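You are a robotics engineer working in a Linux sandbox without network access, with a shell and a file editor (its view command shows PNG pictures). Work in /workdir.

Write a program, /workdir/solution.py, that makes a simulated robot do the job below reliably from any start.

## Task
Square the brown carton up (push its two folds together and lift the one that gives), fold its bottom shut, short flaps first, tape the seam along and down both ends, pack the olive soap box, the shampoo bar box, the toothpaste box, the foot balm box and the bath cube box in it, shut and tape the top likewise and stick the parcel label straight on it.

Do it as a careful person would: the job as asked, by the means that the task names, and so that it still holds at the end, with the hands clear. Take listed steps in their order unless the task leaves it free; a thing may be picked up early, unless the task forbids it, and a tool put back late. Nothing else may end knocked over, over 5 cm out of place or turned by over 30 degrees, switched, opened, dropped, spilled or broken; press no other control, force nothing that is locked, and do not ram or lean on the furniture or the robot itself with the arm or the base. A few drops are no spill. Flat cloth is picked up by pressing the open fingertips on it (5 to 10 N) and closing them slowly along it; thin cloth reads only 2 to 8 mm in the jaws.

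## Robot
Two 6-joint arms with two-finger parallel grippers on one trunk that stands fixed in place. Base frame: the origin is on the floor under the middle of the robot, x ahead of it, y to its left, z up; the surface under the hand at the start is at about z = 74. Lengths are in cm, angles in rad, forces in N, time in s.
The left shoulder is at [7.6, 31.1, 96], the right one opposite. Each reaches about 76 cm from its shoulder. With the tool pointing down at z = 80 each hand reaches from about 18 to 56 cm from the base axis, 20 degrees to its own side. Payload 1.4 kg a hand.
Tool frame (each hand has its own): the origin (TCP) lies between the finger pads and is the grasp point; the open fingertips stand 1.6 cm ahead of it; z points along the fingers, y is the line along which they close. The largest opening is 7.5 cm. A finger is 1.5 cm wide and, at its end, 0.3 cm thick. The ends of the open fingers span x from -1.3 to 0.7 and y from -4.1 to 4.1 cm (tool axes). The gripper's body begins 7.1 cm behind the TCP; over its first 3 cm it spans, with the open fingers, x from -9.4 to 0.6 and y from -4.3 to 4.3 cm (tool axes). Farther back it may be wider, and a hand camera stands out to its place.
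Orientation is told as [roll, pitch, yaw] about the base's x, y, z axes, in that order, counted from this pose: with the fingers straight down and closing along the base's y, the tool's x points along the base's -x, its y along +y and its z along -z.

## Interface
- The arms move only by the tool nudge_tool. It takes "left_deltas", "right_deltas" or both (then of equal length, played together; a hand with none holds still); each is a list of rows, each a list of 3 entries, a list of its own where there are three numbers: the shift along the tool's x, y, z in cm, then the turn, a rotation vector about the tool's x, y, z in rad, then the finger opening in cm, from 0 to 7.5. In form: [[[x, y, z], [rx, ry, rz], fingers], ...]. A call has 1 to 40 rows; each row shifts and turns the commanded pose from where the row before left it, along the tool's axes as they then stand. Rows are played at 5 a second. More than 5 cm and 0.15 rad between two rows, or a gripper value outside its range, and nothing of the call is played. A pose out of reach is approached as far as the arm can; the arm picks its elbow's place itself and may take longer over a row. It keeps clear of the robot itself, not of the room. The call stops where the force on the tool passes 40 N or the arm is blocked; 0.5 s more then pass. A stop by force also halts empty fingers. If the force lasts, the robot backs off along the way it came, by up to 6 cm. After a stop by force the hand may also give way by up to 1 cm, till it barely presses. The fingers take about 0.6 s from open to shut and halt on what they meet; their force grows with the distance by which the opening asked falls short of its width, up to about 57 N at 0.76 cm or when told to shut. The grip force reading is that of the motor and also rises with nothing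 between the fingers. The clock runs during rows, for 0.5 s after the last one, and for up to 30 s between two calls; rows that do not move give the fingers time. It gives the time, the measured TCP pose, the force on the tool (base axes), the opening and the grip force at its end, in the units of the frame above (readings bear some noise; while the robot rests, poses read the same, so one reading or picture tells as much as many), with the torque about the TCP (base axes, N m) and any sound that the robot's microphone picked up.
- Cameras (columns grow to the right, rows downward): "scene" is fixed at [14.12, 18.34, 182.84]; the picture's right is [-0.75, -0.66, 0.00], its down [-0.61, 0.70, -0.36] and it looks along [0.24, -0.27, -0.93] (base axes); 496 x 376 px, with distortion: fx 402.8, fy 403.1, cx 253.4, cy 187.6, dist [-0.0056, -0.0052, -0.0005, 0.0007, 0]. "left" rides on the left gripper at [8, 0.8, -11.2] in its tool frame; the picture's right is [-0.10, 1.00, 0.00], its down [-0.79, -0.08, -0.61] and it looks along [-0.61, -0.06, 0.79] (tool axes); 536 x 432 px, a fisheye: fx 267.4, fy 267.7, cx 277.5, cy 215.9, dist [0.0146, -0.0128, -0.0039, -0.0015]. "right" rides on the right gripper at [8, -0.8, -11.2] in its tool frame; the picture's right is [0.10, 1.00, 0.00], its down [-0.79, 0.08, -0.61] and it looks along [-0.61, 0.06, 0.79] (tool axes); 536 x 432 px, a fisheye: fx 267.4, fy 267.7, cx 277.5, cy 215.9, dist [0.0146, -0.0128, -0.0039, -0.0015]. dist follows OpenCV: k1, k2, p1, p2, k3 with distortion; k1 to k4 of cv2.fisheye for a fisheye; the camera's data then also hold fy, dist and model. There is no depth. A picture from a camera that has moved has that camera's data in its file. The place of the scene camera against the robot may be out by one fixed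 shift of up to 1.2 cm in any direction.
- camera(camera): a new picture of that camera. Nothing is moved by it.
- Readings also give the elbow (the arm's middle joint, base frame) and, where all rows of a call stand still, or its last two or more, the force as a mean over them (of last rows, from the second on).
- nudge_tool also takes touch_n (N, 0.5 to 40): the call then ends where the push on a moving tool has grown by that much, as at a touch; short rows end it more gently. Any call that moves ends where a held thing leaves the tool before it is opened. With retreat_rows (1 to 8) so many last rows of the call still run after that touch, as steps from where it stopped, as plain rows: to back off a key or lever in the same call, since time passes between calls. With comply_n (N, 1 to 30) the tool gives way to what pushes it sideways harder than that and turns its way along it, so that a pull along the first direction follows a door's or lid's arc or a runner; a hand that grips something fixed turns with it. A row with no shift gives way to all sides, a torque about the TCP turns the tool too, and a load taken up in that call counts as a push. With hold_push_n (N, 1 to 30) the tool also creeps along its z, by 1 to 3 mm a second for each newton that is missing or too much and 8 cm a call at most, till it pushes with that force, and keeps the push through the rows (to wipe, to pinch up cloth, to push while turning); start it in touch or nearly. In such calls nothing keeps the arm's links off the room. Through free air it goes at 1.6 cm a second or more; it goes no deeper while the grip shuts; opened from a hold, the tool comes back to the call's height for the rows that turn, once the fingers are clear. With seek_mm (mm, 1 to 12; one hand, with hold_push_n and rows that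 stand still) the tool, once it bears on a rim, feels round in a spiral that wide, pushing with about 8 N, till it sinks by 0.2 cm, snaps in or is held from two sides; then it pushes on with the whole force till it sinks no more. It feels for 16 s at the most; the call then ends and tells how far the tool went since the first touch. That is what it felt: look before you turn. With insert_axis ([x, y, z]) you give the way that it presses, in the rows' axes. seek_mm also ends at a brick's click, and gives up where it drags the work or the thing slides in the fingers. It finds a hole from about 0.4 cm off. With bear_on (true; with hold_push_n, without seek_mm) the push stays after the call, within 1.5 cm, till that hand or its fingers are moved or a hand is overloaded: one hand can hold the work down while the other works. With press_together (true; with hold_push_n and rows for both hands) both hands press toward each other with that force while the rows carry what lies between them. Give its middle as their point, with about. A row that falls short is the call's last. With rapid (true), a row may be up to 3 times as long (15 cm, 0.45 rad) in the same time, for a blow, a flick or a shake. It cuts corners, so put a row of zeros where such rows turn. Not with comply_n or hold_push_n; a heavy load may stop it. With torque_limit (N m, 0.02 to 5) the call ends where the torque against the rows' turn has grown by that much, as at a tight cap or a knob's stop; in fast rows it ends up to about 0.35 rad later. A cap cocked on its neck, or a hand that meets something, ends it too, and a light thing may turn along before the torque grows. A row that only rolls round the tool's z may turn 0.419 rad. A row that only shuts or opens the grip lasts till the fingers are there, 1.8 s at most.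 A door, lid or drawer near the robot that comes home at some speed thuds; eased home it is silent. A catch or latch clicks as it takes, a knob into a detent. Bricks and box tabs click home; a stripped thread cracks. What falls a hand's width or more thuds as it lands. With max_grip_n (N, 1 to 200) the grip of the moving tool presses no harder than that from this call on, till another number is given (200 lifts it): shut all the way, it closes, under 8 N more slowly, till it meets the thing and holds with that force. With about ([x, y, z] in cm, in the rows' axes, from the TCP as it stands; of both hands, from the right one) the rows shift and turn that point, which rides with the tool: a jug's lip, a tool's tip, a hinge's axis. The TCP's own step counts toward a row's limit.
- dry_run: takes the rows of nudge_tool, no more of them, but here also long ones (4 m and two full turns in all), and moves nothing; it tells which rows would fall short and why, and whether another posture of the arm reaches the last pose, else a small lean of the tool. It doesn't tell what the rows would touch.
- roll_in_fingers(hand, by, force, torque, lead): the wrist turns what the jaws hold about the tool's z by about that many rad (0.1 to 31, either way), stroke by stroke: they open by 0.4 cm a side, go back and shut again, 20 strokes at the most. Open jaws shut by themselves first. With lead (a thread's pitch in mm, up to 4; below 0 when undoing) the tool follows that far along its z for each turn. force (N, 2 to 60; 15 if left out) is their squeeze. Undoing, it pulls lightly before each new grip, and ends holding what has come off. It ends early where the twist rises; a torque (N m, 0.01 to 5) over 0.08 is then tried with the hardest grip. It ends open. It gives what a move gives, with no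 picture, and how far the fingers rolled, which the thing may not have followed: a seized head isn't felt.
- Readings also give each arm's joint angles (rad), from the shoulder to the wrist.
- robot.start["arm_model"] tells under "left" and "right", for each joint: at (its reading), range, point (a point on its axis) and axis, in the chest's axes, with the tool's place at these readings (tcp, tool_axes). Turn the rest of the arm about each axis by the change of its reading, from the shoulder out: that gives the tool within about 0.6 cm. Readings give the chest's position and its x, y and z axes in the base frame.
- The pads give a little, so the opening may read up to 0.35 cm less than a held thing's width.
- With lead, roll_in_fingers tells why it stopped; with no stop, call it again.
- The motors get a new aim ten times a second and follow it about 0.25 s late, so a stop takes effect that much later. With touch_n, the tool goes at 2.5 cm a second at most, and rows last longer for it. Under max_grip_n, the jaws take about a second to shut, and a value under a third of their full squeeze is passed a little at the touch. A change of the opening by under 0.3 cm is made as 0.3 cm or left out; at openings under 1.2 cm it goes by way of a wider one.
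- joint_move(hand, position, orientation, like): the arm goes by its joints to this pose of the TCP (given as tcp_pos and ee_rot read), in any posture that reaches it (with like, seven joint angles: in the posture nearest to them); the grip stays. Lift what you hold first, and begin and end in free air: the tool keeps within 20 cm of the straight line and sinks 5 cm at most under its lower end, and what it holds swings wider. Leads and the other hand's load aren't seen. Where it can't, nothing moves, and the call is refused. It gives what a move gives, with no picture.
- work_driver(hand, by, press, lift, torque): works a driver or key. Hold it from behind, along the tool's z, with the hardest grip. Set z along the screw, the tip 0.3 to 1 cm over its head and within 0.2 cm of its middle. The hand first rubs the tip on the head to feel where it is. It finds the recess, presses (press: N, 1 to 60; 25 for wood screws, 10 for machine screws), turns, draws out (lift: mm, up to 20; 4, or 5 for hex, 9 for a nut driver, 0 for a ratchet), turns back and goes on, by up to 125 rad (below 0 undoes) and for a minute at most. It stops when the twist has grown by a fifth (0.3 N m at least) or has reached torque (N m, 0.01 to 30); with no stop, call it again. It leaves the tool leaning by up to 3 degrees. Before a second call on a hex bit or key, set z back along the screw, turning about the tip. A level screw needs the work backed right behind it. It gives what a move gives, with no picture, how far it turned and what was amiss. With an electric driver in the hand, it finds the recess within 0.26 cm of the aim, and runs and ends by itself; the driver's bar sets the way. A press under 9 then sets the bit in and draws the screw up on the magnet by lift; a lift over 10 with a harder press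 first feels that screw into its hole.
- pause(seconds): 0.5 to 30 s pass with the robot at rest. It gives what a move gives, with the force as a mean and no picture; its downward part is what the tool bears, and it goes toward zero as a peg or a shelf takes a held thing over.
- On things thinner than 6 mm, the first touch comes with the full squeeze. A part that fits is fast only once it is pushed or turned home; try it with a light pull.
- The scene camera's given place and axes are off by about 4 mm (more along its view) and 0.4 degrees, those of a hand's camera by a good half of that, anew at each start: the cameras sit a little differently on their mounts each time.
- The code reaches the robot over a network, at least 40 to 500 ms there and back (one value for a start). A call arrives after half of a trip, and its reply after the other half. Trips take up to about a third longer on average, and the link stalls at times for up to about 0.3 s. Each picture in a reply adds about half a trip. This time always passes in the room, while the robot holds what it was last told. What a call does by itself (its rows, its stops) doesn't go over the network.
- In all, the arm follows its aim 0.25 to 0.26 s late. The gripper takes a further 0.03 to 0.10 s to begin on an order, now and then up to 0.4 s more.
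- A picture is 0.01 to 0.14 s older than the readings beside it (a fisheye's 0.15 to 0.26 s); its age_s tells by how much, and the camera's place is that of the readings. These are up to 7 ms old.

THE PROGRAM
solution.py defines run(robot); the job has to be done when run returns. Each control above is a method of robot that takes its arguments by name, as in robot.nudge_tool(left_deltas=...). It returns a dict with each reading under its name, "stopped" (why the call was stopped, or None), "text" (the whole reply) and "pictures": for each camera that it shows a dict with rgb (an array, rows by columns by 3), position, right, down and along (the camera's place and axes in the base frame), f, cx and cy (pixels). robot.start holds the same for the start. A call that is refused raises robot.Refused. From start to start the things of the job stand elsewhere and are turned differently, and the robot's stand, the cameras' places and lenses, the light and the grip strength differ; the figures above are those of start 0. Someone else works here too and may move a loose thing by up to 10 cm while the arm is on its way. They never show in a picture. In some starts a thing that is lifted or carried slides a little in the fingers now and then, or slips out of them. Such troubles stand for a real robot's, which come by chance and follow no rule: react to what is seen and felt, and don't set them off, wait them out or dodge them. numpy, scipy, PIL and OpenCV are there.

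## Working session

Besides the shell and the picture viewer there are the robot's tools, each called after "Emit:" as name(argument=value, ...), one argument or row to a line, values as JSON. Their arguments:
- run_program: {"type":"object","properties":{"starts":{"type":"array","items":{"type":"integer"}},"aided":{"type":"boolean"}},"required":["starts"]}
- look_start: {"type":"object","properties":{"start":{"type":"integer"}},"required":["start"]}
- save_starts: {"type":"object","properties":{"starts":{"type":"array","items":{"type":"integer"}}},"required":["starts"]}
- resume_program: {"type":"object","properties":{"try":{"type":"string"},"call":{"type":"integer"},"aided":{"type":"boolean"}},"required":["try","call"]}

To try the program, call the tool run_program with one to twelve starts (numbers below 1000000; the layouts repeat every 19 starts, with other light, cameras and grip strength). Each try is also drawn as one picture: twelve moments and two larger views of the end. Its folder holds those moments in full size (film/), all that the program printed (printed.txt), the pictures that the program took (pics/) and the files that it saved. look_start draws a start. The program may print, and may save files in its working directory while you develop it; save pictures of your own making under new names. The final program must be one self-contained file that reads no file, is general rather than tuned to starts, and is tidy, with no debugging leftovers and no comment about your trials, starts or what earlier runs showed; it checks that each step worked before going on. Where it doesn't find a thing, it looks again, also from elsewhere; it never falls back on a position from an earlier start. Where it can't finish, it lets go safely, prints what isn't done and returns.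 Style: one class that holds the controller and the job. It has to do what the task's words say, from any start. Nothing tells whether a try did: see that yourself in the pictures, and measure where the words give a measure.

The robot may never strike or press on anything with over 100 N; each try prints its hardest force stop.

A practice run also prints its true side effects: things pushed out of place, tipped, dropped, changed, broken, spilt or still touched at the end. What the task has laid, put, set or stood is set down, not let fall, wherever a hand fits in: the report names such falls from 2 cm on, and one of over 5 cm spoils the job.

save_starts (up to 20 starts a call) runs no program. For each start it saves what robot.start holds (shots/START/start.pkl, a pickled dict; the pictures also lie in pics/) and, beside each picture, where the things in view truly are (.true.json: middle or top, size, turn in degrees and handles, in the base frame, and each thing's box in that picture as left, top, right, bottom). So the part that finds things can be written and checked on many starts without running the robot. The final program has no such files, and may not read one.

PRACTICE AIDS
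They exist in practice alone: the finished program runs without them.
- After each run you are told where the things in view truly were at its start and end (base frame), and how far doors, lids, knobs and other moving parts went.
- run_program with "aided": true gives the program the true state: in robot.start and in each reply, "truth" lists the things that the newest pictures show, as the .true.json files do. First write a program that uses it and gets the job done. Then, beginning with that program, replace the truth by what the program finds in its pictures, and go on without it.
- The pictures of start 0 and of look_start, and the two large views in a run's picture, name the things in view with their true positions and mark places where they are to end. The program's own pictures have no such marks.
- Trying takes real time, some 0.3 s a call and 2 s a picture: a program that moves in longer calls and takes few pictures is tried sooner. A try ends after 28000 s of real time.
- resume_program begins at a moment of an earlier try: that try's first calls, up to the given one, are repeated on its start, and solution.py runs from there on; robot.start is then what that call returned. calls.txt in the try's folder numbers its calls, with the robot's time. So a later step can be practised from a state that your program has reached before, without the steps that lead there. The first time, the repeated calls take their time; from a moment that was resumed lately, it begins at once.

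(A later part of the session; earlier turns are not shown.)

```bash
cd /workdir && cat src/e_job.py src/j_label.py
```

```text
    # ---------------------------------------------------------------- squaring and turning the carton

    @staticmethod
    def site(name):
        return np.array(SITES[name][:2]), SITES[name][2]

    def is_at(self, name, cm=2.5, degrees=7):
        place, yaw = self.site(name)
        return (np.linalg.norm(self.carton.centre[:2] - place) < cm
                and abs(wrapped(bearing(self.carton.R[:, 0]) - yaw, 180)) < degrees)

    def note(self, tube):
        """Takes the carton to be there and in that shape."""
        self.carton = tube
        self.keep_clear_of(tube)

    def keep_clear_of(self, tube):
        parts = panels(tube)
        spread = (corners(parts) - tube.centre) @ tube.R
        low, high = spread.min(0), spread.max(0)
        self.blocks.update({"carton": [Block(tube.centre + tube.R @ (low + high) / 2, tube.R, (high - low) / 2)],
                            "walls": parts[:8], "short flaps": parts[8::2], "long flaps": parts[9::2]})

    def square_up(self):
        """Pushes the two folds together, lifts the right one and bends the walls up."""
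        flat = self.carton
        u = flat.R[:, 0]
        v = np.cross(UP, u)
        fold = {hand: np.array([*(flat.centre - 19.5 * side * u)[:2], TABLE]) for hand, side in SIDE.items()}

        def prop(out, z=0.0, push=None, lean=30):
            return fingertip(fold["left"] - out * u + z * UP, leaning(u, lean, -v), 0.0, push)

        def lifter(out, z, push=None, lean=18):
            return fingertip(fold["right"] + out * u + z * UP, leaning(-u, lean, -v), 0.0, push)

        def arc(angle, press, drive=3.0, radius=16.1):
            spoke = turned(v, -angle) @ u
            return lifter(radius * spoke @ u - 16.1, 0.3 + radius * spoke[2], drive * np.cross(spoke, v) - press * spoke)

        def bend(*steps):
            aims = [arc(*step) for step in steps]
            self.move(left=[prop(0, 0, max(-aim.push @ u, 2) * u - 1.5 * UP, np.interp(step[0], [55, 85], [30, 39]))
                            for step, aim in zip(steps, aims)], right=aims, step=1.5)

        def span():
            return np.linalg.norm(self.point("left") - self.point("right"))

        if min(self.rate("left", [prop(2.3)], ("table", *CARTON))[1], self.rate("right", [lifter(2.3, 0)], ("table", *CARTON))[1]) < 0:
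            raise NoWay("there is no room for the hands at the carton's folds")
        self.approach(left=prop(2.5, 4), right=lifter(2.5, 4))
        for height, lean, force in ((0.72 - 0.1 * self.tries, 18, 24), (0.3, -12, 27), (0.85, 18, 27), (0.55, 18, 30), (0.0, -12, 30)):
            self.move(left=[prop(2.3, 0.5), prop(2.3, 0, -2 * UP)],
                      right=[lifter(2.3, 0.5, None, lean), lifter(2.3, 0, -2 * UP, lean)], step=1.5)
            self.dbg_tips("floor", fold, u)  #dbg
            z = min(self.point("right")[2] - TABLE, 0.6) + height
            asked = z + 0.5
            for _ in range(3 if height else 0):
                self.move(right=lifter(2.3, asked, None, lean))
                error = self.point("right")[2] - TABLE - z
                if abs(error) < 0.08:
                    break
                asked -= error
            self.move(left=[prop(0, 0, -1.5 * UP), prop(0, 0, 6 * u - 1.5 * UP)],
                      right=[lifter(0, z, None, lean), lifter(0, z, -6 * u, lean)], step=0.8)
            apart = span()
            self.dbg_tips("met", fold, u)  #dbg
            if apart < 37.8:
                raise Trouble("a fingertip has missed the carton's fold")
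            for hand in SIDE:
                fold[hand] += (self.point(hand) - fold[hand]) @ u * u
            self.move(left=[prop(0, 0, f * u - 1.5 * UP) for f in (12, force)],
                      right=[lifter(-0.2, z + h, -f * unit(39 * u + h * UP), lean) for f, h in ((12, 2), (force, 3.5))],
                      step=1.5, rest=2)
            self.dbg_tips("pop", fold, u)  #dbg
            bend((25, 16, 1.5), (40, 10, 2.5))
            print("   span", F([apart, span()]))  #dbg
            if span() < apart - 5:
                raise Trouble("a fingertip has slipped off the carton's fold")
            if span() < apart - 1.2:
                break
            self.move(left=[prop(0, 0, 8 * u), prop(0, 0, 4 * u), prop(2, 1)],
                      right=[lifter(-0.3, 4, -8 * u), lifter(0, 0.6, -4 * u), lifter(2, 1.5)], step=1.5)
        else:
            raise Trouble("the carton does not open")
        bend((55, 8), (70, 8), (82, 8), (94, 8))
        self.wait(5)
        self.dbg("up")  #dbg
        bend((80, 4, 1.5), (65, 2, 0.5), (50, 0, 0), (40, 0, 0, 17.5))
        self.move(left=[prop(2, 0.5), prop(2.5, 4)], right=self.shifted("right", 4 * u + 3 * UP))
        centre = (fold["left"] + fold["right"]) / 2 + WIDE * (np.cos(np.radians(44)) - 1) * u
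        self.note(on_table(flat._replace(centre=centre, shear=44.0)))

    def stand_up(self, place, yaw):
        """Takes the lying carton by the upper flap that is next to be shut, and stands it with that flap on top."""
        start, sag, ways = self.carton, 7.0, {}
        upper = 1 if start.R[2, 1] > 0 else 3
        axis = start.R[:, 2]
        hinge = np.cross(axis, UP)
        pivot = np.array([*start.centre[:2], TABLE]) + ((corners(panels(start)) - start.centre) @ axis).min() * axis

        def carried(tilt, t=0.0, lift=0.0, swing=0.0, goal=place):
            raised = pivot + turned(hinge, tilt) @ (start.centre - pivot)
            R = turned(UP, t * swing) @ turned(hinge, tilt + (90 - tilt) * t) @ start.R
            return on_table(start._replace(centre=(1 - t) * raised + t * np.array([*goal, 0.0]), R=R), lift)

        def way(bend, swing, goal):
            stages = [(carried(share * (bend - sag)), share * sag) for share in (0, 0, 0.33, 0.67, 1)]
            stages += [(carried(bend - sag, t, lift, swing, goal), bent) for t, lift, bent in
                       ((0, 2.5, sag), *((t, 3.2, sag) for t in (0.2, 0.4, 0.6, 0.8)), (1, 2.2, sag), (1, 0, 2))]
            return [(side_of(tube, upper)[0], flap_of(tube, upper, -bent).R) for tube, bent in stages]

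        def body_clears(along, sweep, bend, side):
            flap = flap_of(start, upper)
            R = flap.R @ turned(AHEAD, sweep) @ frame(-UP, [0, side, 0])
            return all(body_gap(Aim(flap.centre + flap.R @ [0, along, 1.4], turned(hinge, angle) @ R, 3.0), panels(start)[8:]) > 0.2
                       for angle in (0, bend))

        def plan(hand, grip, swing, goal):
            along, sweep, bend, side = grip
            if (bend, swing, goal) not in ways:
                ways[bend, swing, goal] = way(bend, swing, goal)
            stages = ways[bend, swing, goal]
            gaps = [7.5, *(0.8 + 4.3 * np.sin(np.radians(share * bend)) for share in (1, 0.9, 0.55, 0.2)), *[0.0] * 7]
            aims = [Aim(crease + R @ [0, along, 5.3 + 0.1 * min(k, 4)],
                        stages[max(k, 4)][1] @ turned(AHEAD, sweep) @ frame(-UP, [0, side, 0]), gap)
                    for k, ((crease, R), gap) in enumerate(zip(stages, gaps))]
            return [aims[0]._replace(p=aims[0].p - 6 * aims[0].R[:, 2]), *aims, Aim(aims[-1].p + 4.5 * UP, aims[-1].R, 4.0)]

        swing = wrapped(yaw - bearing(start.R[:, 0]), 180)
        middle = (start.centre - side_of(start, upper)[0]) @ flap_of(start, upper).R[:, 1]
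        goals = [(np.hypot(x, y) / 20, tuple(np.add(place, (x, y)))) for x, y in ((0, 0), (-3, 3), (-3, -3))
                 if not x or self.table_margin([np.add(place, (x, y))]) > 10]
        grips = [(cost, grip) for cost, grip in
                 choices(graded((-7, -3.5, 0, 3.5, 7), middle, 8), graded(range(-60, 61, 15), 0, 120),
                         graded((10, 20, 30, 40, 50), 10, 20), graded((1, -1))) if body_clears(*grip)]
        options = choices(grips, graded((swing, swing / 2, swing - np.copysign(180, swing)), swing, 100), goals)
        hand, option = self.choose(SIDE, plan, options, "stand the carton up", ignore=CARTON)
        aims = plan(hand, *option)
        self.approach(**{hand: aims[0]})
        self.move(**{hand: aims[1]}, step=2.0)
        self.move(**{hand: aims[2]}, rest=1, max_grip_n=200)
        self.move(**{hand: aims[3:6]}, step=1.5)
        self.fingers(hand, 0.0, max_grip_n=40)
        self.dbg("gripped", hand)  #dbg
        if self.opening(hand) < 0.12:
            if start.shut and self.tries:
                self.note(start._replace(centre=start.centre + FLAP * axis, R=turned(start.R[:, 0], 180) @ start.R))
            raise Trouble("the carton's flap is not in the fingers")
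        self.carrying[hand] = "carton", None
        self.move(**{hand: aims[6:-2]}, step=2.5, turn=0.09)
        self.dbg("turned", hand)  #dbg
        self.carrying[hand] = None
        self.move(**{hand: aims[-2]}, step=0.8)
        self.dbg("down", hand)  #dbg
        self.fingers(hand, 4.0)
        self.move(**{hand: aims[-1]}, step=2.0)
        self.note(carried(0, 1, 0, *option[-2:]))

    def ends(self, tube, first=0):
        """Which of two facing sides of the carton each hand is to work on."""
        leftmost = max((first, first + 2), key=lambda k: side_of(tube, k)[0][1])
        return {"left": leftmost, "right": (leftmost + 2) % 4}

    def lead_by_flaps(self, short, *legs, alone=False):
        """Takes the standing carton through stages by two facing flaps, or by one alone, and rests between the legs."""
        start, stages = self.carton, [tube for leg in legs for tube in leg]
        sides = self.ends(stages[len(stages) // 2 - 1], 0 if short else 1)

        def grasp(grip, tube, gap, back=0.0):
            k, side, sweep, offset, bend = grip
            crease, (out, along, up) = side_of(tube, k)[0], flap_of(tube, k, -bend).R.T
            R = turned(along, 1.4 * back * (bend > 0)) @ turned(out, sweep) @ frame(-up, side * along)
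            return Aim(crease + offset * along + 5.8 * up - bend * 0.1 * (gap > 0) * out + back * UP, R, gap)

        def plan(_, *grip):
            return [grasp(grip, start, 4.5, 4.8), grasp(grip, start, 4.5), *(grasp(grip, tube, 0.0) for tube in stages),
                    grasp(grip, stages[-1], 3.2), grasp(grip, stages[-1], 3.2, 4.8)]

        def grips(*ks):
            holds = choices(graded(ks), graded((1, -1)), graded(range(-70, 71, 10), 0, 60),
                            graded((0,) if short else (-7, -3.5, 0, 3.5, 7), 0, 30))
            holds = [(cost, hold) for cost, hold in holds if body_gap(grasp((*hold, 0), start, 4.5), panels(start)) > -0.4]
            return [(cost, (*hold, bend)) for cost, (hold, bend) in choices(holds, graded(range(0, 21, 5), 0, 20))]

        what = "take the carton by its flaps"
        if alone:
            chosen = dict([self.choose(SIDE, plan, grips(*sides.values()), what, ignore=CARTON)])
        else:
            chosen = self.choose_pair(plan, {hand: grips(sides[hand]) for hand in SIDE}, what, CARTON)
        aims = {hand: iter(plan(hand, *grip)) for hand, grip in chosen.items()}

        def following(count):
            return {hand: list(itertools.islice(aims[hand], count)) for hand in aims}

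        self.approach(**following(1))
        self.move(**following(1), step=2.0)
        self.move(**{hand: self.aim[hand]._replace(gap=0.0) for hand in aims}, rest=4, max_grip_n=45)
        self.dbg("gripped", *aims)  #dbg
        if min(self.opening(hand) for hand in aims) < 0.12:
            raise Trouble("the carton's flaps are not in the fingers")
        for leg in legs:
            if not self.move(**following(len(leg)), step=2.0, turn=0.08):
                raise Trouble("the carton does not follow the hands")
            self.dbg("led", *aims)  #dbg
            if leg is not legs[-1]:
                self.wait(10)
        self.move(**following(1), rest=2)
        self.move(**following(1), step=2.0)
        self.note(stages[-1])

    def on_the_way(self, place, yaw, t, shear):
        """The standing carton, so far on its way to a place."""
        start = self.carton
        return start._replace(centre=(1 - t) * start.centre + t * np.array([*place, start.centre[2]]), shear=shear,
                              R=turned(UP, t * wrapped(yaw - bearing(start.R[:, 0]), 180)) @ start.R)

    def shear_square(self, place, yaw):
        """Bends the standing carton past square, so that it stays square, and sets it there."""
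        shear = self.carton.shear
        most = 138 if shear < 90 else 65
        past = [self.on_the_way(place, yaw - 0.35 * (angle - 90), 1, angle) for angle in np.linspace(90, most, 3)]
        try:
            self.lead_by_flaps(True, [self.on_the_way(place, yaw, 0.5, (shear + 90) / 2), *past], past[1::-1])
        except NoWay:
            self.swing_round(place, yaw)

    def swing_round(self, place, yaw):
        """Takes the standing carton to a place, or halfway where the arms reach no farther; if need be with one hand."""
        for alone, share in itertools.product((False, True), (1.0, 0.5)):
            with contextlib.suppress(NoWay):
                stages = [self.on_the_way(place, yaw, share * t, self.carton.shear) for t in (0.25, 0.5, 0.75, 1)]
                return self.lead_by_flaps(False, stages, alone=alone)
        raise NoWay("there is no way to take the carton by its flaps")

    def tip_over(self):
        """Lays the standing carton on its side: the left hand pushes, the right one stops its foot and lets it down."""
        _, d, n = self.seam()
        start = self.carton
        shift = next((far for far in range(5, 11) if self.table_margin([(start.centre + (far - 21) * n)[:2]]) > 5.5), 11)
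        half, height = WIDE + CARD, 2 * HINGE[1] + FLAP + CARD / 2
        foot = np.array([*start.centre[:2], TABLE]) + (shift - half) * n

        def tipped(angle):
            turn = turned(d, -angle)
            return start._replace(centre=foot + turn @ (start.centre + shift * n - foot), R=turn @ start.R)

        def stop(hand, spin, lean, sweep):
            R = tilted(spin, lean, sweep, n)
            return [fingertip(foot + along * n + z * UP, R, 0.0)
                    for along, z in ((-shift - 3.5, 4.0), (-shift - 2, 1.6), (-0.3, 1.6), (-4, 3.0))]

        def tip(hand, option, angle, off=0.0):
            spot = ((2 * half + 0.3 + off) * n + (height - 2.0) * UP if hand == "left" else
                    (2 * half - 4.5) * n + (height + 1.8 + off) * UP)
            return fingertip(foot + turned(d, -angle) @ spot, tilted(*option, -SIDE[hand] * n), 0.0)

        def plan(hand, *option):
            return [tip(hand, option, angle, 1.5) for angle in
                    ((0, 20, 35, 50, 50, 50) if hand == "left" else (20, 20, 35, 50, 70, 90))]

        options = choices(graded(range(0, 360, 30)), graded(range(20, 71, 10), 50, 80), graded(range(-45, 46, 15), 0, 90))
        self.blocks["walls"] = [panels(tipped(17))[k] for k in range(12)]
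        stopping = stop("right", *self.choose(["right"], lambda *o: stop(*o)[2:], options, "stop the carton's foot",
                                              ignore=("carton", "short flaps", "long flaps"), need=-0.5, enough=0.5)[1])
        self.keep_clear_of(start)
        chosen = self.choose_pair(plan, options, "tip the carton", CARTON, count=20)

        def both(*angles):
            return {hand: [tip(hand, chosen[hand], angle) for angle in angles] for hand in SIDE}

        self.approach(left=tip("left", chosen["left"], 0, 3.0), right=stopping[0])
        self.move(right=stopping[1:3], step=1.2)
        self.dbg("slid", "right")  #dbg
        self.move(left=both(0, 7, 14, 19)["left"], step=1.0)
        self.dbg("tilted", *SIDE)  #dbg
        self.note(on_table(tipped(90)))
        self.keep_clear_of(tipped(19))
        self.move(right=stopping[3], step=2.0)
        self.travel(right=tip("right", chosen["right"], 19, 2.0), ignore=("carton",))
        self.move(**both(*range(22, 51, 7)), step=1.2)
        self.dbg("over", *SIDE)  #dbg
        self.move(right=both(58, 66, 74, 82, 90)["right"], step=1.2)
        self.dbg("down", *SIDE)  #dbg
        self.keep_clear_of(self.carton)
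        self.move(left=self.shifted("left", 4 * UP + 2 * n), right=self.shifted("right", 3 * UP - 1.5 * n))

    # ---------------------------------------------------------------- the label

    @staticmethod
    def pinch(spot, way, posture, gap=0.0):
        """The aim that has the fingertips over and under a level sheet, whose far end lies that way."""
        skew, pitch, side = posture
        z = turned(UP, skew) @ way
        return fingertip(spot, turned(np.cross(UP, way), pitch) @ frame(z, side * np.cross(UP, z)), gap)

    def peeling(self, posture):
        """The aims that take the label by its free end and draw it off the feeder."""
        middle, way = np.array([*self.poses["feeder"][:2], 81.5]), heading(self.poses["feeder"][2])
        return [self.pinch(middle - (4 + back) * way + z * UP, way, posture, gap) for back, z, gap in
                ((7, 1.5, 2.5), (3.5, 0, 2.5), (0, 0, 2.5), (3, 1, 0.0), (8, 7, 0.0), (9, 13, 0.0))]

    def label_place(self, side):
        """The label's middle, on a long flap of the shut carton."""
        return self.seam()[0] + 3.5 * side * self.carton.R[:, 1]

    def laying(self, posture, side, end):
        """The aims that set the label's far end on the carton, lower it and draw the fingers off it."""
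        way = end * self.seam()[1]
        far = self.label_place(side) + LABEL[0] / 2 * way
        steps = [(45, 0, 4, 0.0), *((angle, 0, 0, 0.0) for angle in (45, 35, 25, 15, 8)),
                 (8, 0, 0.7, 1.5), (8, 5, 0.7, 1.5), (8, 5, 5, 1.5)]
        return [self.pinch(far - (9.5 * heading(angle)[0] + back) * way + (9.5 * heading(angle)[1] + z) * UP, way, posture, gap)
                for angle, back, z, gap in steps]

    def take_label(self):
        """Takes the label off the feeder, in a way in which it can be laid on the carton."""
        self.locate("feeder")
        if any(self.look_at("right", np.array([*self.poses["feeder"][:2], 81.5]), far) for far in (26, 34)):
            self.confirm("feeder", "right")
        del self.blocks["feeder"][1:]
        postures = choices(graded(range(-60, 61, 10), 0, 40), graded((20, 27, 34), 27, 20), graded((-1, 1)))
        postures = [(-score, option) for score, option, _ in
                    self.ranked("right", lambda _, *o: self.peeling(o), postures, need=-0.1, enough=1.0, count=len(postures))]
        options = choices(postures, graded((1, -1), 1, 2), graded((-1, 1)))
        posture = self.choose(["right"], lambda _, *o: self.laying(*o), options, "lay the label", ignore=CARTON)[1][0]
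        self.travel(right=self.peeling(posture)[0], rest=2)
        self.confirm("feeder", "right", turn=0.2)
        aims, way = self.peeling(posture), heading(self.poses["feeder"][2])
        self.move(right=aims[1], step=1.2)
        for back in (0.0, 0.8, 1.5):
            self.move(right=aims[2]._replace(p=aims[2].p - back * way), step=1.2, rest=2)
            self.fingers("right", 0.0, rest=5, max_grip_n=30)
            self.dbg_label("pinched")  #dbg
            if self.opening("right") < 0.25:
                break
            self.fingers("right", aims[2].gap)
        else:
            raise Trouble("the label's free end is not in the fingers")
        self.move(right=aims[3:], step=1.2)
        self.dbg_label("peeled")  #dbg
        droop = self.aim["right"].R.T @ (way - 0.8 * UP)
        self.held["right"] = Load(np.array([(*(TIP + far * droop), 3.0) for far in (3, 6)]), TIP, 0.0)
        self.carrying["right"] = "label", posture

    def lay_label(self):
        """Lays the label in the fingers on the carton."""
        posture, options = self.carrying["right"][1], choices(graded((1, -1), 1, 2), graded((-1, 1)))
        with self.unloaded("right"):
            place = self.choose(["right"], lambda _, *o: self.laying(posture, *o), options, "lay the label", ignore=CARTON)[1]
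        aims = self.laying(posture, *place)
        self.approach(right=aims[0], ignore=CARTON[:1])
        self.held["right"] = self.carrying["right"] = None
        self.dbg_label("over")  #dbg
        self.move(right=aims[1:6], step=1.0, rest=1)
        self.dbg_label("laid")  #dbg
        self.move(right=aims[6], rest=3)
        self.move(right=aims[7:], step=1.0)
        self.dbg_label("left")  #dbg

    def label_shows(self):
        """Whether the label is seen to lie on the carton."""
        self.park()
        return self.find("label", self.look("scene"), self.carton.centre[:2], 9)

    def press_label(self):
        """Presses the label on, from its middle out."""
        top, d, _ = self.seam()
        middle = np.array([*self.poses["label"][:2], top[2]])

        def plan(_, spin, lean):
            R = tilted(spin, lean, 0, d)
            return [fingertip(middle + along * d + z * UP, R, 4.0, -push * UP) for along in (0, 4.3, -4.3)
                    for z, push in ((2, 0), (0, 0), (0, 12), (0, 0), (2, 0))]

        options = choices(graded((0, 180)), graded(range(-30, 31, 10), 0, 40))
        hand, option = self.choose(SIDE, plan, options, "press the label on", ignore=(*CARTON, "label"))
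        aims = plan(hand, *option)
        self.approach(**{hand: aims[0]}, ignore=CARTON[:1])
        self.move(**{hand: aims[1:]}, step=1.2)
        self.dbg_label("pressed")  #dbg
```

```bash
cd /workdir && cat src/h_clear.py && cat w/par.sh && cat w/dry2.py
```

```text
    # ---------------------------------------------------------------- making room

    def room(self, points, ignore=()):
        """The least distance of these points from the things."""
        return min(block_distance(block, points).min() for name, blocks in self.blocks.items()
                   if name not in (*ignore, "robot") for block in blocks)

    def table_margin(self, points):
        return min(cv2.pointPolygonTest(self.table, (float(x), float(y)), True) for x, y in points)

    def push_round(self, name):
        """Turns a box that lies crosswise at the end of the arms' reach till it points at a shoulder: one of its ends
        is pushed away, or drawn nearer with the fingers hooked over it."""
        box, pose = self.blocks[name][0], self.poses[name]

        def away(hand):
            return unit((box.centre - SHOULDERS[hand]) * [1, 1, 0])

        def swing(hand, quarter, angle):
            """The box's pivot, the spot to push, the way to push it, and the turn that comes of it."""
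            end = turned(UP, 90 * quarter) @ box.R[:, 0]
            turn = angle * np.sign(np.cross(end, away(hand))[2])
            way, length = np.sign(turn) * np.cross(UP, end), box.half[quarter % 2]
            return box.centre - 0.8 * length * end, 1.5 * length * end - box.half[1 - quarter % 2] * way, way, turn

        def cost(hand, *option):
            pivot, _, _, turn = swing(hand, *option)
            self.set_pose(name, [*(pivot + turned(UP, turn) @ (box.centre - pivot))[:2], pose[2] + turn])
            cramped = max(-self.room(outline(self.blocks[name]), (name,)), 0)
            grips = self.box_grips(name, hand, loosely=True) if cramped < 1.7 else []
            self.set_pose(name, pose)
            return 0.5 * (hand == "right") + (option[1] < 0) + abs(turn) / 100 + 2 * cramped - grips[0][0] if grips else np.inf

        def plan(hand, option, *posture):
            pivot, spot, way, turn = swing(hand, *option)
            R = tilted(*posture, away(hand))
            steps = (((0, 3.5, 4), (0, 2.2, 0.2), (0, 0.1, 0.2), (0.5, 0.1, 0.2), (1, 0.1, 0.2), (1, 2, 0.5), (1, 3, 4))
                     if option[1] > 0 else ((0, 0, 4), (0, 1.4, 2), (0, 1.4, 0.2), (0.5, 1.6, 0), (1, 1.6, 0), (1, 2, 2), (1, 2, 4)))
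            return [fingertip(pivot + turned(UP, share * turn) @ (spot - off * way) + z * UP, R, 0.0) for share, off, z in steps]

        pushing = choices(graded((90, 180, 270)), graded(range(40, 71, 10), 50, 60), graded((-15, 0, 15), 0, 50))
        hooking = choices(graded((180,)), graded(range(35, 56, 5), 35, 30), graded((0,)))
        found = []
        for hand in SIDE:
            swings = itertools.product((0, 1, 2, 3) if box.half[0] < 3 else (0, 2), (-50, -35, 20, 35, 50, 65))
            options = [(price + more, (option, *posture)) for option in swings if (price := cost(hand, *option)) < np.inf
                       for more, posture in (pushing if option[1] > 0 else hooking)]
            found += [(score, hand, aims) for score, _, aims in self.ranked(hand, plan, sorted(options), (name,), enough=1.0)]
        if not found:
            raise NoWay(f"there is no way to reach the {name}")
        _, hand, aims = max(found, key=lambda f: f[0])
        self.park(OTHER[hand])
        self.travel(**{hand: aims[0]})
        self.move(**{hand: aims[1:]}, step=1.2)
        self.locate(name)

    def topple(self, name):
        """Pushes over a box that has come to stand on edge."""
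        nearer = min(SIDE, key=lambda hand: np.linalg.norm(self.blocks[name][0].centre - SHOULDERS[hand]))
        if self.look_at(nearer, self.blocks[name][0].centre, 26):
            self.confirm(name, nearer)
        box = self.blocks[name][0]
        if self.sizes[name] == BOXES[name]:
            return

        def cost(side):
            fallen = box._replace(centre=box.centre + side * (box.half[2] + 2.5) * box.R[:, 1], half=box.half[[0, 2, 2]])
            points = outline([fallen], 3.0)
            return max(2 - self.room(points, (name,)), 0) + max(3 - self.table_margin(points[:, :2]), 0)

        def plan(_, side, *posture):
            way = side * box.R[:, 1]
            spot = box.centre + (box.half[2] - 0.9) * UP - box.half[1] * way
            return [fingertip(spot + ahead * way + z * UP, tilted(*posture, way), 0.0)
                    for ahead, z in ((-2.5, 4), (-2.5, 0), (5.5, 0), (3.5, 4))]

        options = choices([(cost(side), side) for side in (1, -1)], graded(range(0, 360, 45)),
                          graded(range(0, 61, 15), 30, 40), graded(range(-50, 51, 25), 0, 80))
        hand, option = self.choose(SIDE, plan, options, "lay the " + name + " flat", ignore=(name,))
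        aims = plan(hand, *option)
        self.park(OTHER[hand])
        self.travel(**{hand: aims[0]})
        self.move(**{hand: aims[1:]}, step=1.2)
        self.locate(name)

    def fetch(self, name, within=68):
        """Brings a box beside the site and so near to the left shoulder, if need be by way of the right hand."""
        for _ in range(5):
            places = self.free_places("left", name, within)
            if not places:
                break
            with contextlib.suppress(NoWay):
                return self.put_aside("left", name, places)
            self.park("left")
            far = self.far(name)
            if far > 52:
                with contextlib.suppress(NoWay):
                    self.put_aside("right", name, self.free_places("right", name, far - 3))
                    self.park("right")
                    continue
            elif self.box_grips(name, "left"):
                break
            self.push_round(name)
        raise NoWay(f"there is no way to bring the {name} beside the site")

    def far(self, name):
        return np.linalg.norm(self.poses[name][:2] - SHOULDERS["left"][:2])

    def work_room(self):
        """The room that the work on the carton takes."""
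        sweep = self.flat_sweep(self.flat_place(("gun", *BOXES))) if self.carton.shear < 10 else []
        return [*SITE, *sweep]

    def in_the_way(self, name, site):
        return name in self.blocks and name not in self.packed and (
            min(block_distance(block, outline(self.blocks[name])).min() for block in site) < 0 or self.far(name) > 69)

    def clear_site(self, wait=False):
        """Moves the boxes that are in the carton's way, and brings far ones nearer where there is room."""
        site = self.work_room()
        for name in sorted(set(BOXES) - set(self.packed), key=self.far):
            if self.sizes[name] != BOXES[name]:
                self.topple(name)
            must = self.in_the_way(name, site)
            try:
                if must or self.far(name) > 58:
                    self.fetch(name, 68 if must or not self.box_grips(name, "left", loosely=True) else 56)
            except NoWay:
                if must and not wait:
                    raise

    @staticmethod
    def flat_sweep(pose):
        """The room that the flat carton and the hands at its folds take up."""
        return moved([level_block(0, 0, 78, (39, 26, 8)), level_block(0, 3, 78, (54, 12, 8))], *pose)

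    def flat_cost(self, pose, ignore=()):
        """How ill a pose suits the flat carton for being squared up."""
        place, yaw = self.site("flat")
        off = (pose - [*place, yaw + 2.5 * (pose[0] - place[0])]) / [4.0, 6.0, 5.0]
        return off @ off + max(2.0 - self.room(outline(self.flat_sweep(pose)), (*CARTON, *ignore)), 0) ** 2

    def flat_place(self, ignore=()):
        place, yaw = self.site("flat")
        return min((np.array([*place + [x, y], yaw + 2.5 * x]) for x in (-3.5, -2, 0, 2) for y in range(-4, 11, 2)),
                   key=lambda pose: self.flat_cost(pose, ignore))

    def place_flat(self):
        """Brings the flat carton to where both hands reach its folds."""
        best = self.flat_place(BOXES)
        for _ in range(5):
            self.locate("flat")
            if self.flat_cost(self.poses["flat"], BOXES) < self.flat_cost(best, BOXES) + 1.2:
                return
            self.slide_flat(best[:2], best[2])
        self.locate("flat")

    def slide_flat(self, place, yaw):
        """Presses on the flat carton with both hands and slides it to a place, round what is in the way,
        or as far toward it as the arms reach."""
        start = self.carton
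        shift, swing = np.array([*(place - start.centre[:2]), 0.0]), wrapped(yaw - bearing(start.R[:, 0]))

        def slid(x, y, turn):
            return start._replace(centre=start.centre + shift * [x, y, 0], R=turned(UP, turn * swing) @ start.R)

        def way(via):
            return [slid(*shares) for shares in (*np.linspace(0, via, 4)[1:], *np.linspace(via, 1, 4)[1:])]

        def worth(via):
            rooms = [min(self.room(outline(panels(tube)), CARTON), 3.0) for tube in way(via)]
            return sum(rooms) - np.abs(np.array(via) - 0.5).sum()

        stages = way(max(itertools.product((0.5, 0.0, 1.0), repeat=3), key=worth))

        def plan(hand, along, aside, *posture):
            def pressing(tube, z, push):
                spot = tube.centre - SIDE[hand] * along * tube.R[:, 0] + aside * np.cross(UP, tube.R[:, 0])
                R = tube.R @ start.R.T @ tilted(*posture, 0, heading(-40 * SIDE[hand]))
                return fingertip([*spot[:2], TABLE + 3 * CARD + z], R, 2.0, -push * UP)

            aims = [pressing(tube, 0, 7) for tube in (start, *stages)]
            pulls = [b._replace(push=b.push + 2.2 * unit(b.p + b.R @ TIP - a.p - a.R @ TIP + 1e-6))
                     for a, b in itertools.pairwise(aims)]
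            return [pressing(start, 4, 0), aims[0], *pulls, aims[-1], pressing(stages[-1], 0, 0), pressing(stages[-1], 4, 0)]

        options = choices(graded(range(0, 17, 4), 12, 30), graded((-5, 0, 5, 10), 0, 25),
                          graded((0, 180)) + [(0.3, 90), (0.3, 270)], graded(range(-20, 51, 10), 0, 60))
        while True:
            try:
                chosen = self.choose_pair(plan, options, "slide the flat carton", CARTON, count=30, need=0.0, enough=0.0)
                break
            except NoWay:
                if len(stages) < 3:
                    raise
                del stages[-2:]
        aims = {hand: plan(hand, *chosen[hand]) for hand in SIDE}
        self.approach(**{hand: aims[hand][0] for hand in SIDE})
        self.move(**{hand: aims[hand][1] for hand in SIDE}, step=1.5)
        self.dbg("pressed", *SIDE)  #dbg
        self.move(**{hand: aims[hand][2:-3] for hand in SIDE}, step=1.5, rest=2)
        self.dbg("slid", *SIDE)  #dbg
        self.move(**{hand: aims[hand][-3:] for hand in SIDE}, step=1.5)
        self.set_pose("flat", [*stages[-1].centre[:2], bearing(stages[-1].R[:, 0])])
#!/bin/bash
# par.sh 'stages' : dry run on all layouts
cd /workdir/w; export OMP_NUM_THREADS=1 OPENBLAS_NUM_THREADS=1
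timeout 570 python3 dry2.py "${2:-list(range(19))}[::2]" "$1" > /tmp/a.txt 2>&1 &
timeout 570 python3 dry2.py "${2:-list(range(19))}[1::2]" "$1" > /tmp/b.txt 2>&1; wait
cat /tmp/a.txt /tmp/b.txt | cut -c1-260 | tail -50
"""planning check with a perfect robot and no pictures: dry2.py layouts 'stage,stage' [-v]"""
from vis import *
from s12 import truth
import time
V='-v' in sys.argv
import off; _print=off._print
if not V: off.print=lambda *a: None
class Perfect:
    Refused=RuntimeError
    def __init__(s,N): s.start=pickle.load(open(f'/workdir/shots/{N}/start.pkl','rb')); s.t=0
    def reply(s):
        c=s.c; d=dict(c.last,stopped=None,text="heard: rip snap",truth=None,time_s=s.t)
        for h in SIDE:
            p,R=chain(AS_READ[h],c.joints(h))[2:]; d[h+"_tcp_pos"]=p; d[h+"_ee_rot"]=Rotation.from_matrix(R@TOOL_DOWN.T).as_euler("xyz"); d[h+"_finger_gap"]=c.aim[h].gap or (c.w if h==c.wh and c.w else 0.2)
        return d
    def nudge_tool(s,**k): s.t+=0.8+0.2*len(k.get("left_deltas") or k.get("right_deltas")); return s.reply()
    def pause(s,seconds): s.t+=seconds; return s.reply()
    def joint_move(s,**k): return s.reply()
class Dry(Dev):
    w,wh=0,None
    def look(s,cam): return s.view
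    def refine(s,name,*a,**k): return s.find(name)
    def find(s,name,*a,**k):
        if name not in s.blocks and name!="flat": s.set_pose(name,s.poses[name])
        return True
    def see_carton(s,*a,**k): s.park(); return s.view
    def approach(s,**k): s.travel(**k)
    def contents(s): s.park(); any(s.look_at("left",s.seam()[0]-7*UP,far,slant=13) for far in (38,42)) or s.acts.append("ANOLOOK"); s.k=getattr(s,'k',0)+1; return np.full((30,40,3),s.k)
    def label_shows(s): s.park(); return 'label' in s.poses
    def lay_label(s): super().lay_label(); s.set_pose('label',[*(s.seam()[0]+3.5*s.carton.R[:,1])[:2],bearing(s.carton.R[:,0])])
    def take_label(s): s.w=0; super().take_label()
    def let_go(s,*a): s.w=0; super().let_go(*a)
    def taped(s): s.dbg_inspect(); return True
    def aim_roller(s): pass
    def dbg_trouble(s,e): raise e
    def dbg_pictures(s): pass
    def pack_all(s):
        for n in PLACES: s.pack_box(n)
    def dbg_label(s,w): pass
    def dbg_packed(s): pass
    def dbg_inspect(s): s.acts.append("see"+"".join(h[0] for h in SIDE if any(s.look_at(h, s.seam()[0] + 12 * SIDE[h]*s.seam()[1] - 4 * UP, far, face=SIDE[h]*s.seam()[1],slant=72.5) for far in (24,20,28)) and not s.park(h)))
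    def warn(s,t):
        k=t.split(" ",2)[2]
        if k not in s.__dict__.setdefault("warned",[]) and not ("box" in k and "put_aside" in k) and not ("feeder" in k and "fetch_label" in k): s.warned.append(k); s.acts.append("["+t[0]+t[t.index(" "):].split("<")[0]+"]")
    def pick(s,hand,name,grip): s.wh=hand; s.w=s.box_grip(s.blocks[name][0],*grip)[1]; s.acts.append(hand[0]+":"+name[:4]); super().pick(hand,name,grip)
    def take_gun(s,*a): s.wh,s.w="right",2.2; super().take_gun(*a)
    def lay_gun(s,pose,*a): s.acts.append("gun"+F(s.poses["gun"],0)+F(pose,0)); super().lay_gun(pose,*a); s.w=0
    def slide_flat(s,place,yaw): s.acts.append("flat"+F(place,0)); super().slide_flat(place,yaw)
    def push_round(s,name):
        b=s.blocks[name][0]; p0=s.poses[name]; super().push_round(name); h=[h for h in SIDE if h in s.moved][0]
        P=[a.p+a.R@TIP for a in s.moved[h]]; turn=2*wrapped(bearing(P[3]-P[2])-bearing(P[2]-P[1]))
        c=P[3]+turned(UP,turn)@(b.centre-P[1]); s.set_pose(name,[*c[:2],p0[2]+turn]); s.acts.append(f"push{h[0]}{name[:4]}{turn:.0f}")
    def move(s,**k):
        if k.get("step")==1.2: s.moved=k
        return super().move(**k)
    def roll(s,*steps,**k):
        a,z=super().roll(*steps,**k)
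        return (a,z-3) if len(steps)==1 and len(steps[0])==5 and steps[0][4]==7 and a>12.5 else (a,z)
LEAF={0:(78,-10,-2),1:(64.7,-5.7,-4),2:(76,6.4,0),3:(67.7,.6,-1),4:(75,-1,2),5:(75.6,-3.7,1),6:(73.8,0,-1),7:(65.3,2.4,-2),8:(64.6,-3.5,-1),9:(69.7,1,1),10:(80,-7.7,0),11:(66.7,9,5),12:(65,0,-6),13:(73.6,1,-4),14:(63,-5,2),15:(54.5,-39,-45),16:(79.7,10,1.5),17:(76,-3,0),18:(61,-13,-1)}
GUNS={0:(50,-56,-4),1:(36,-44,22),2:(47,-39,10),3:(36,-48.5,22),4:(49,-54,16),5:(48,-47,16),9:(47,-49,12),11:(43,-39,17),12:(36,-44,12),15:(3.9,-55.5,-54),17:(47.6,-48.2,0)}
def world(N):
    r=Perfect(N); c=Dry(Counting(r,0)); r.c=c; c.acts=[]; T=truth(N); c.robot.truth=list(T.values())
    p=r.start['pictures']['scene']; c.view=v=developed(p,balls_at({}))
    for name in ("feeder","gun","flat",*BOXES):
        t=c.true_of(name)
        if name=="gun" and N in GUNS: t=GUNS[N]
        if name=="flat" and t is None: t={11:(36,0,-90),16:(51,0,-79)}[N]
        if t is None: t={"gun":(LEAF[N][0]-28,-47,10),"feeder":(28,-57,-50) if N==15 else (60,-38,0)}.get(name,(36,40,0)); _print("   (no truth for",name,")")
        c.set_pose(name,t)
    c.robot.truth=None
    c.set_pose("leaflet",LEAF[N]); c.calibrate=lambda h,names:None; c.survey()
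    c.table=np.float32([(np.array([*LEAF[N][:2],0])+turned(UP,LEAF[N][2])@[x,y,0])[:2] for x,y in ((-51,-85),(24,-85),(24,55),(-51,55))])[:,None]
    return c
ALL="make_room();open_carton();fold_shut();tape_shut();turn_over();pack_all();fold_shut();tape_shut();return_gun();stick_label()"
if __name__=="__main__":
  for N in eval(sys.argv[1]):
    t0=time.time(); c=world(N)
    try:
        for st in (ALL if sys.argv[2]=="all" else sys.argv[2]).split(";"): eval("c."+st)
        res="ok"
    except Trouble as e: res="TROUBLE "+st+" "+str(e)+" | "+" < ".join(f.name for f in traceback.extract_tb(e.__traceback__)[::-1][:4])
    _print(N,res,*c.acts,f"t={c.last['time_s']:.0f} calls={c.robot.n} cpu={time.time()-t0:.0f}",flush=True)
```

```bash
cd /workdir && time w/par.sh all
```

```text
0 ok gun(50 -56 -4)(50 -56 26) l:foot l:sham flat(44 -11) gun(50 -56 26)(50 -56 26) seelr l:sham l:foot l:oliv l:bath l:toot [r -0.9 robot in move] gun(50 -56 26)(50 -56 26) seelr gun(50 -56 26)(50 -56 -4) t=1090 calls=376 cpu=40
2 ok gun(47 -39 10)(47 -51 25) l:foot flat(44 -11) gun(47 -51 25)(47 -51 25) seelr l:sham l:foot l:oliv l:bath l:toot [r -0.9 robot in move] gun(47 -51 25)(47 -51 25) seelr gun(47 -51 25)(47 -39 10) [r 0.4 feeder in move] t=1074 calls=368 cpu=42
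4 ok gun(49 -54 16)(49 -54 26) l:oliv l:toot l:bath flat(44 -11) gun(49 -54 26)(49 -54 26) seelr l:sham l:foot l:oliv l:bath l:toot [r -0.9 robot in move] gun(49 -54 26)(49 -54 26) seelr t=1074 calls=373 cpu=40
   (no truth for gun )
6 ok gun(46 -47 10)(43 -50 20) l:oliv l:sham l:toot r:foot [r -1.6 foot balm box in move] l:foot flat(44 -11) gun(43 -50 20)(43 -50 20) seelr l:sham l:foot l:oliv l:bath l:toot [r -0.9 robot in move] gun(43 -50 20)(43 -50 20) seelr gun(43 -50 20)(46 -47 10) t=
   (no truth for gun )
8 ok gun(37 -47 10)(34 -47 15) l:sham l:oliv l:foot flat(42 -11) gun(34 -47 15)(34 -47 15) seelr l:sham l:foot l:oliv l:bath l:toot l:toot [r -0.9 robot in move] gun(34 -47 15)(34 -47 15) seelr gun(34 -47 15)(37 -47 10) [r 0.2 feeder in move] t=1128 calls=394 
   (no truth for gun )
10 ok gun(52 -47 10)(49 -50 30) l:sham l:foot [r -1.6 olive soap box in move] pushroliv-50 r:oliv [r -1.7 olive soap box in move] l:oliv flat(44 -11) gun(49 -50 30)(49 -50 30) seelr l:sham l:foot l:oliv l:bath l:toot [r -0.9 robot in move] gun(49 -50 30)(49 -5
12 ok gun(36 -44 12)(33 -47 12) l:oliv l:bath l:foot flat(42 -11) gun(33 -47 12)(33 -47 12) seelr l:sham l:foot l:oliv l:bath l:toot [r -0.9 robot in move] gun(33 -47 12)(33 -47 12) seelr gun(33 -47 12)(36 -44 12) t=1108 calls=385 cpu=42
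   (no truth for gun )
14 ok gun(35 -47 10)(32 -50 10) l:sham l:bath l:oliv r:foot [r -1.8 foot balm box in move] l:foot flat(41 -13) [l 0.2 robot in move] [l 0.2 robot in move] gun(32 -50 10)(32 -50 10) seelr l:sham l:foot l:oliv l:bath l:toot l:toot [r -0.9 robot in move] gun(32 -
   (no truth for gun )
16 ok gun(52 -47 10)(52 -50 30) l:oliv pushltoot51 l:toot flat(44 -11) gun(52 -50 30)(52 -50 30) seelr l:sham l:foot l:oliv l:bath l:toot [r -0.9 robot in move] gun(52 -50 30)(52 -50 30) seelr gun(52 -50 30)(52 -47 10) t=1120 calls=381 cpu=46
   (no truth for gun )
18 ok [r -1.3 feeder in move] gun(33 -47 10)(33 -56 10) l:toot l:oliv l:bath l:sham l:foot flat(41 -1) gun(33 -56 10)(33 -56 10) seelr l:sham l:foot l:oliv l:bath l:toot l:toot [r -0.9 robot in move] gun(33 -56 10)(33 -56 10) seelr gun(33 -56 10)(33 -47 10) [r
1 ok gun(36 -44 22)(36 -50 22) l:sham l:toot l:oliv l:foot flat(42 -11) gun(36 -50 22)(36 -50 22) seelr l:sham l:foot l:oliv l:bath l:toot [r -0.9 robot in move] gun(36 -50 22)(36 -50 22) seelr gun(36 -50 22)(36 -44 22) t=1122 calls=394 cpu=44
3 ok l:bath l:toot flat(42 -11) gun(36 -48 22)(36 -48 22) seelr l:sham l:foot l:oliv l:bath l:toot [r -0.9 robot in move] gun(36 -48 22)(36 -48 22) seelr [r 0.3 feeder in move] t=1044 calls=355 cpu=43
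5 ok gun(48 -47 16)(48 -50 26) l:oliv l:toot l:foot flat(44 -11) gun(48 -50 26)(48 -50 26) seelr l:sham l:foot l:oliv l:bath l:toot [r -0.9 robot in move] gun(48 -50 26)(48 -50 26) seelr gun(48 -50 26)(48 -47 16) [r 0.1 feeder in move] t=1101 calls=384 cpu=40
   (no truth for gun )
7 ok gun(37 -47 10)(34 -47 15) l:oliv l:toot l:foot flat(41 -9) gun(34 -47 15)(34 -47 15) seelr l:sham l:foot l:oliv l:bath l:toot [r -0.9 robot in move] gun(34 -47 15)(34 -47 15) seelr gun(34 -47 15)(37 -47 10) t=1132 calls=387 cpu=40
9 ok gun(47 -49 12)(44 -49 22) l:sham pushloliv-35 l:oliv [l 0.3 leaflet in move] flat(44 -11) gun(44 -49 22)(44 -49 22) seelr l:sham l:foot l:oliv l:bath l:toot [r -0.9 robot in move] gun(44 -49 22)(44 -49 22) seelr gun(44 -49 22)(47 -49 12) [r 0.2 feeder in 
11 ok gun(43 -39 17)(40 -48 22) flat(44 -11) gun(40 -48 22)(40 -48 22) seelr l:sham l:foot l:oliv l:bath l:toot [r -0.9 robot in move] gun(40 -48 22)(40 -48 22) seelr gun(40 -48 22)(43 -39 17) [r 0.4 feeder in move] t=1075 calls=360 cpu=37
   (no truth for gun )
13 ok gun(46 -47 10)(46 -50 25) l:toot l:bath r:foot [r -1.7 foot balm box in move] l:foot flat(44 -11) gun(46 -50 25)(46 -50 25) seelr l:sham l:foot l:oliv l:bath l:toot [r -0.9 robot in move] gun(46 -50 25)(46 -50 25) seelr gun(46 -50 25)(46 -47 10) t=1135 c
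15 TROUBLE stick_label() there is no way to lay the label | choose < take_label < take_label < stick_label l:sham l:toot l:bath r:foot [r -1.6 foot balm box in move] l:foot r:oliv [r -1.6 olive soap box in move] l:oliv flat(44 -11) [r -0.1 robot in move] [r 0.
17 ok gun(48 -48 0)(48 -51 25) l:sham pushlbath-35 l:bath l:foot flat(44 -11) gun(48 -51 25)(48 -51 25) seelr l:sham l:foot l:oliv l:bath l:toot [r -0.9 robot in move] gun(48 -51 25)(48 -51 25) seelr gun(48 -51 25)(48 -48 0) t=1129 calls=389 cpu=47
real	7m13.027s
user	13m41.822s
sys	0m0.634s
```

```bash
cd /workdir && cat src/d_see.py | sed -n 150,281p
```

```text
        beyond = self.poses["gun"][:2] + 22 * unit(self.poses["gun"][:2] - self.poses["flat"][:2])
        self.table = table_outline(view, [pose[:2] for pose in (*self.poses.values(), beyond)],
                                   self.poses.get("leaflet", [None])[-1])
        grid = np.array([(x, y, TABLE + 1.5) for x in np.arange(22, 71, 2.5) for y in np.arange(-5, 56, 2.5)])
        self.spots = grid[in_sight(view, grid, [PLATE])]

    def calibrate(self, hand, names):
        """Looks at the things in several postures, and works out how the arm differs from its readings."""
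        parts = [(colour, block) for name in names if name != "flat" for colour, blocks in looks_of(name)
                 for block in moved(blocks, *self.poses[name])] + [("card", block) for block in panels(self.carton)]
        colours, blocks = zip(*parts)
        side, sightings, errors = SIDE[hand], [], np.zeros(12)

        def arm_with(values):
            """The arm for errors that are counted in their usual sizes. Its tool is near to where it is read."""
            offsets = np.radians([0, 0.4, 0.6, 0, 0, 0] + values[:6] * [0.8, 0.6, 0.6, 3.5, 1.7, 1.7])
            astray = chain(AS_READ[hand], WORKING + offsets)[2] - chain(AS_READ[hand], WORKING)[2]
            return Arm(side, SHOULDERS[hand] - astray + values[6:9] * [0.9, 1.0, 0.3], offsets, 0.25 * values[9:])

        def misses(values):
            arm, (q, seen_p, seen_R, weights) = arm_with(values), map(np.array, zip(*sightings))
            p, R = chain(arm, q)[2:]
            off = np.hstack([p + R @ arm.eye - seen_p, np.degrees(rotvec(R @ np.swapaxes(seen_R, 1, 2)))])
            off = np.einsum("nij,nj->ni", weights, off)
            return np.append(values, off / (1 + dot(off, off)[:, None] / 16) ** 0.4)

        middle = np.array([*self.carton.centre[:2], TABLE]) + [0, 6 * side, 0]
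        for *like, x, y, far in SIGHTINGS:
            if not self.look_at(hand, middle + [x, side * y, 0], far, like):
                continue
            view, (p, R) = self.look(hand), self.pose(hand)
            p = p + R @ self.arms[hand].eye

            def model(values):
                twist, tcp = cv2.Rodrigues(np.radians(values[3:]))[0], p + values[:3]
                balls = np.column_stack([tcp + (view.balls[:, :3] - p) @ twist.T, view.balls[:, 3]])
                return view._replace(position=tcp + twist @ (view.position - p), R=twist @ view.R, balls=balls), blocks

            fit = fit_edges(model, colours, np.zeros(6), [1.0] * 3 + [3.5] * 3, [PLATE], folds=0.3, rounds=7)
            print("   calibrate", hand, F(fit.values), F(fit.support, 2), fit.count)  #dbg
            if fit.support > 0.6 and fit.count > 80:
                spread = fit.covariance + np.diag([0.12] * 3 + [0.25] * 3) ** 2
                sightings.append((self.read_joints(hand), p + fit.values[:3],
                                  cv2.Rodrigues(np.radians(fit.values[3:]))[0] @ R, np.linalg.inv(np.linalg.cholesky(spread))))
                errors, q = least_squares(misses, errors).x, self.joints(hand)
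                self.arms[hand] = arm_with(errors)
                self.aim[hand] = Aim(*chain(self.arms[hand], q)[2:], self.aim[hand].gap, np.zeros(3), TIP)
        if len(sightings) < 4:
            raise Trouble(f"the {hand} hand's camera does not show the things as they are expected")
        print("   offsets", F(errors), "misses", F(np.linalg.norm(misses(errors)[12:].reshape(-1, 6), axis=1)))  #dbg

    def carton_evidence(self):
        """A new picture of the scene camera, what may hide the carton in it, and where it shows the carton."""
        view, screens = self.look("scene"), self.screens(*CARTON, "toothpaste box")
        boxes = [block for name in BOXES if name not in self.packed for block in self.blocks.get(name, ())]
        evidence = card_evidence(view, screens + boxes)
        if self.carton.shut:
            evidence[ndimage.binary_fill_holes(evidence > 0) & (evidence < 0)] = 0
        return view, screens, evidence

    def approach(self, **aims):
        """Takes hands to the carton, and makes sure that it is still there."""
        self.travel(**aims)
        view, _, evidence = self.carton_evidence()
        here, (best, tube) = match_carton(view, evidence, self.carton, 1.5)[0], match_carton(view, evidence, self.carton, 12)
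        print("      still", F([best / max(here, 1), np.linalg.norm(tube.centre - self.carton.centre)], 2))  #dbg
        if best > 1.15 * here and np.linalg.norm(tube.centre - self.carton.centre) > 3:
            raise Trouble("the carton has been moved")

    def see_carton(self, *others):
        """Finds the carton about where it is taken to be or farther off, as it is taken to be or in another shape.
        Its flaps show too poorly from above to be judged by the picture. Gives the picture."""
        self.park()
        view, screens, evidence = self.carton_evidence()
        found, expected = [], self.carton
        for turns, reach, doubt in ((range(-12, 13, 4), 6, 0.0), (range(-90, 90, 6), 25, 0.03)):
            for shape in (expected, *others):
                tube, support = self.fit_carton(view, evidence, screens, shape, turns, reach)
                agreement = self.carton_agrees(view, evidence, tube)
                odd = max(shape.flaps) < 30 and not self.top_agrees(view, tube)
                unlikely = 0.02 * (shape is not expected) + 0.12 * (shape.R[:2, 2] @ expected.R[:2, 2] < -0.5)
                found.append((agreement + 0.25 * support - doubt - unlikely - 0.2 * odd, agreement, support, tube))
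            score, agreement, support, tube = max(found, key=lambda f: f[0])
            if agreement > 0.88 and support > 0.6 and score > 1.02:
                break
        self.dbg_carton(view, expected, tube, support, agreement, [f[0] for f in found])  #dbg
        if agreement < 0.8:
            raise Trouble("the carton is not in a shape that can be made out")
        self.note(on_table(tube._replace(flaps=expected.flaps)))
        return view

    @staticmethod
    def carton_agrees(view, evidence, tube):
        """The share of the carton's picture, as seen or as modelled, in which the two agree."""
        mask = shadow_of(view, panels(tube)) > 0
        regions = ndimage.label(ndimage.binary_opening(evidence > 0.1))[0]
        seen = np.isin(regions, regions[mask]) & (regions > 0)
        hull = cv2.fillConvexPoly(np.uint8(mask), cv2.convexHull(np.int32(project(view, corners(panels(tube))))), 1)
        seen &= mask | (hull == 0)
        mask &= evidence != 0
        return (mask & seen).sum() / max((mask | seen).sum(), 1)

    @staticmethod
    def top_agrees(view, tube):
        """Whether the carton's top shows what it should: a plain wall, the taped bottom or the way in."""
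        blocks, upright = panels(tube), round(tube.R[2, 2])
        middle = tube.centre if upright else max(blocks[:4], key=lambda wall: wall.centre[2]).centre
        along, aside = np.meshgrid(np.arange(-8, 8.1), np.arange(-4, 4.1))
        pixels = project(view, [*middle[:2], corners(blocks)[:, 2].max()] + along[..., None] * tube.R[:, 0]
                         + aside[..., None] * np.cross(UP, tube.R[:, 0]))
        tan, light = sampled(view.tint @ unit(TINTS["tape"]), pixels), sampled(view.light, pixels)
        tape, card = (tan > 0.62) & (light > -0.7), (tan > 0.2) & (light > -0.38)
        print('      top', upright, F([np.mean(tape | card), tape.mean()], 2))  #dbg
        shown = 1 if np.mean(tape | card) < 0.7 else -1 if tape.mean() > 0.15 else 0
        return shown == upright

    @staticmethod
    def fit_carton(view, evidence, screens, shape, turns, reach):
        """The best fit of the carton, turned by any of these angles and shifted by up to `reach`, and its support."""
        def changed(tube, x=0.0, y=0.0, turn=0.0, shear=0.0, *bends):
            return on_table(tube._replace(centre=tube.centre + [x, y, 0], R=turned(UP, turn) @ tube.R, shear=tube.shear + shear,
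                                          flaps=tuple(np.add(tube.flaps, bends or 0))))

        loose = not shape.shut and max(shape.flaps) < 60
        shears = [s for s in range(-24, 25, 8) if 0 < shape.shear + s < 140] if loose else [0]
        _, tube = max((match_carton(view, evidence, changed(shape, 0, 0, turn, shear), reach)
                       for turn in turns for shear in shears), key=lambda found: found[0])
        for scale in (1.0, 0.5):
            spread = scale * np.array([0.6, 0.6, 3.0, 5.0 if loose else 2.5 - 2.4 * tube.shut, *[12.0] * 4])
            fit = fit_edges(lambda v: (view, panels(changed(tube, *v))), ["card"] * 12, np.zeros(8), spread, screens, rounds=3)
            tube = changed(tube, *fit.values)
        return tube, fit.support
```

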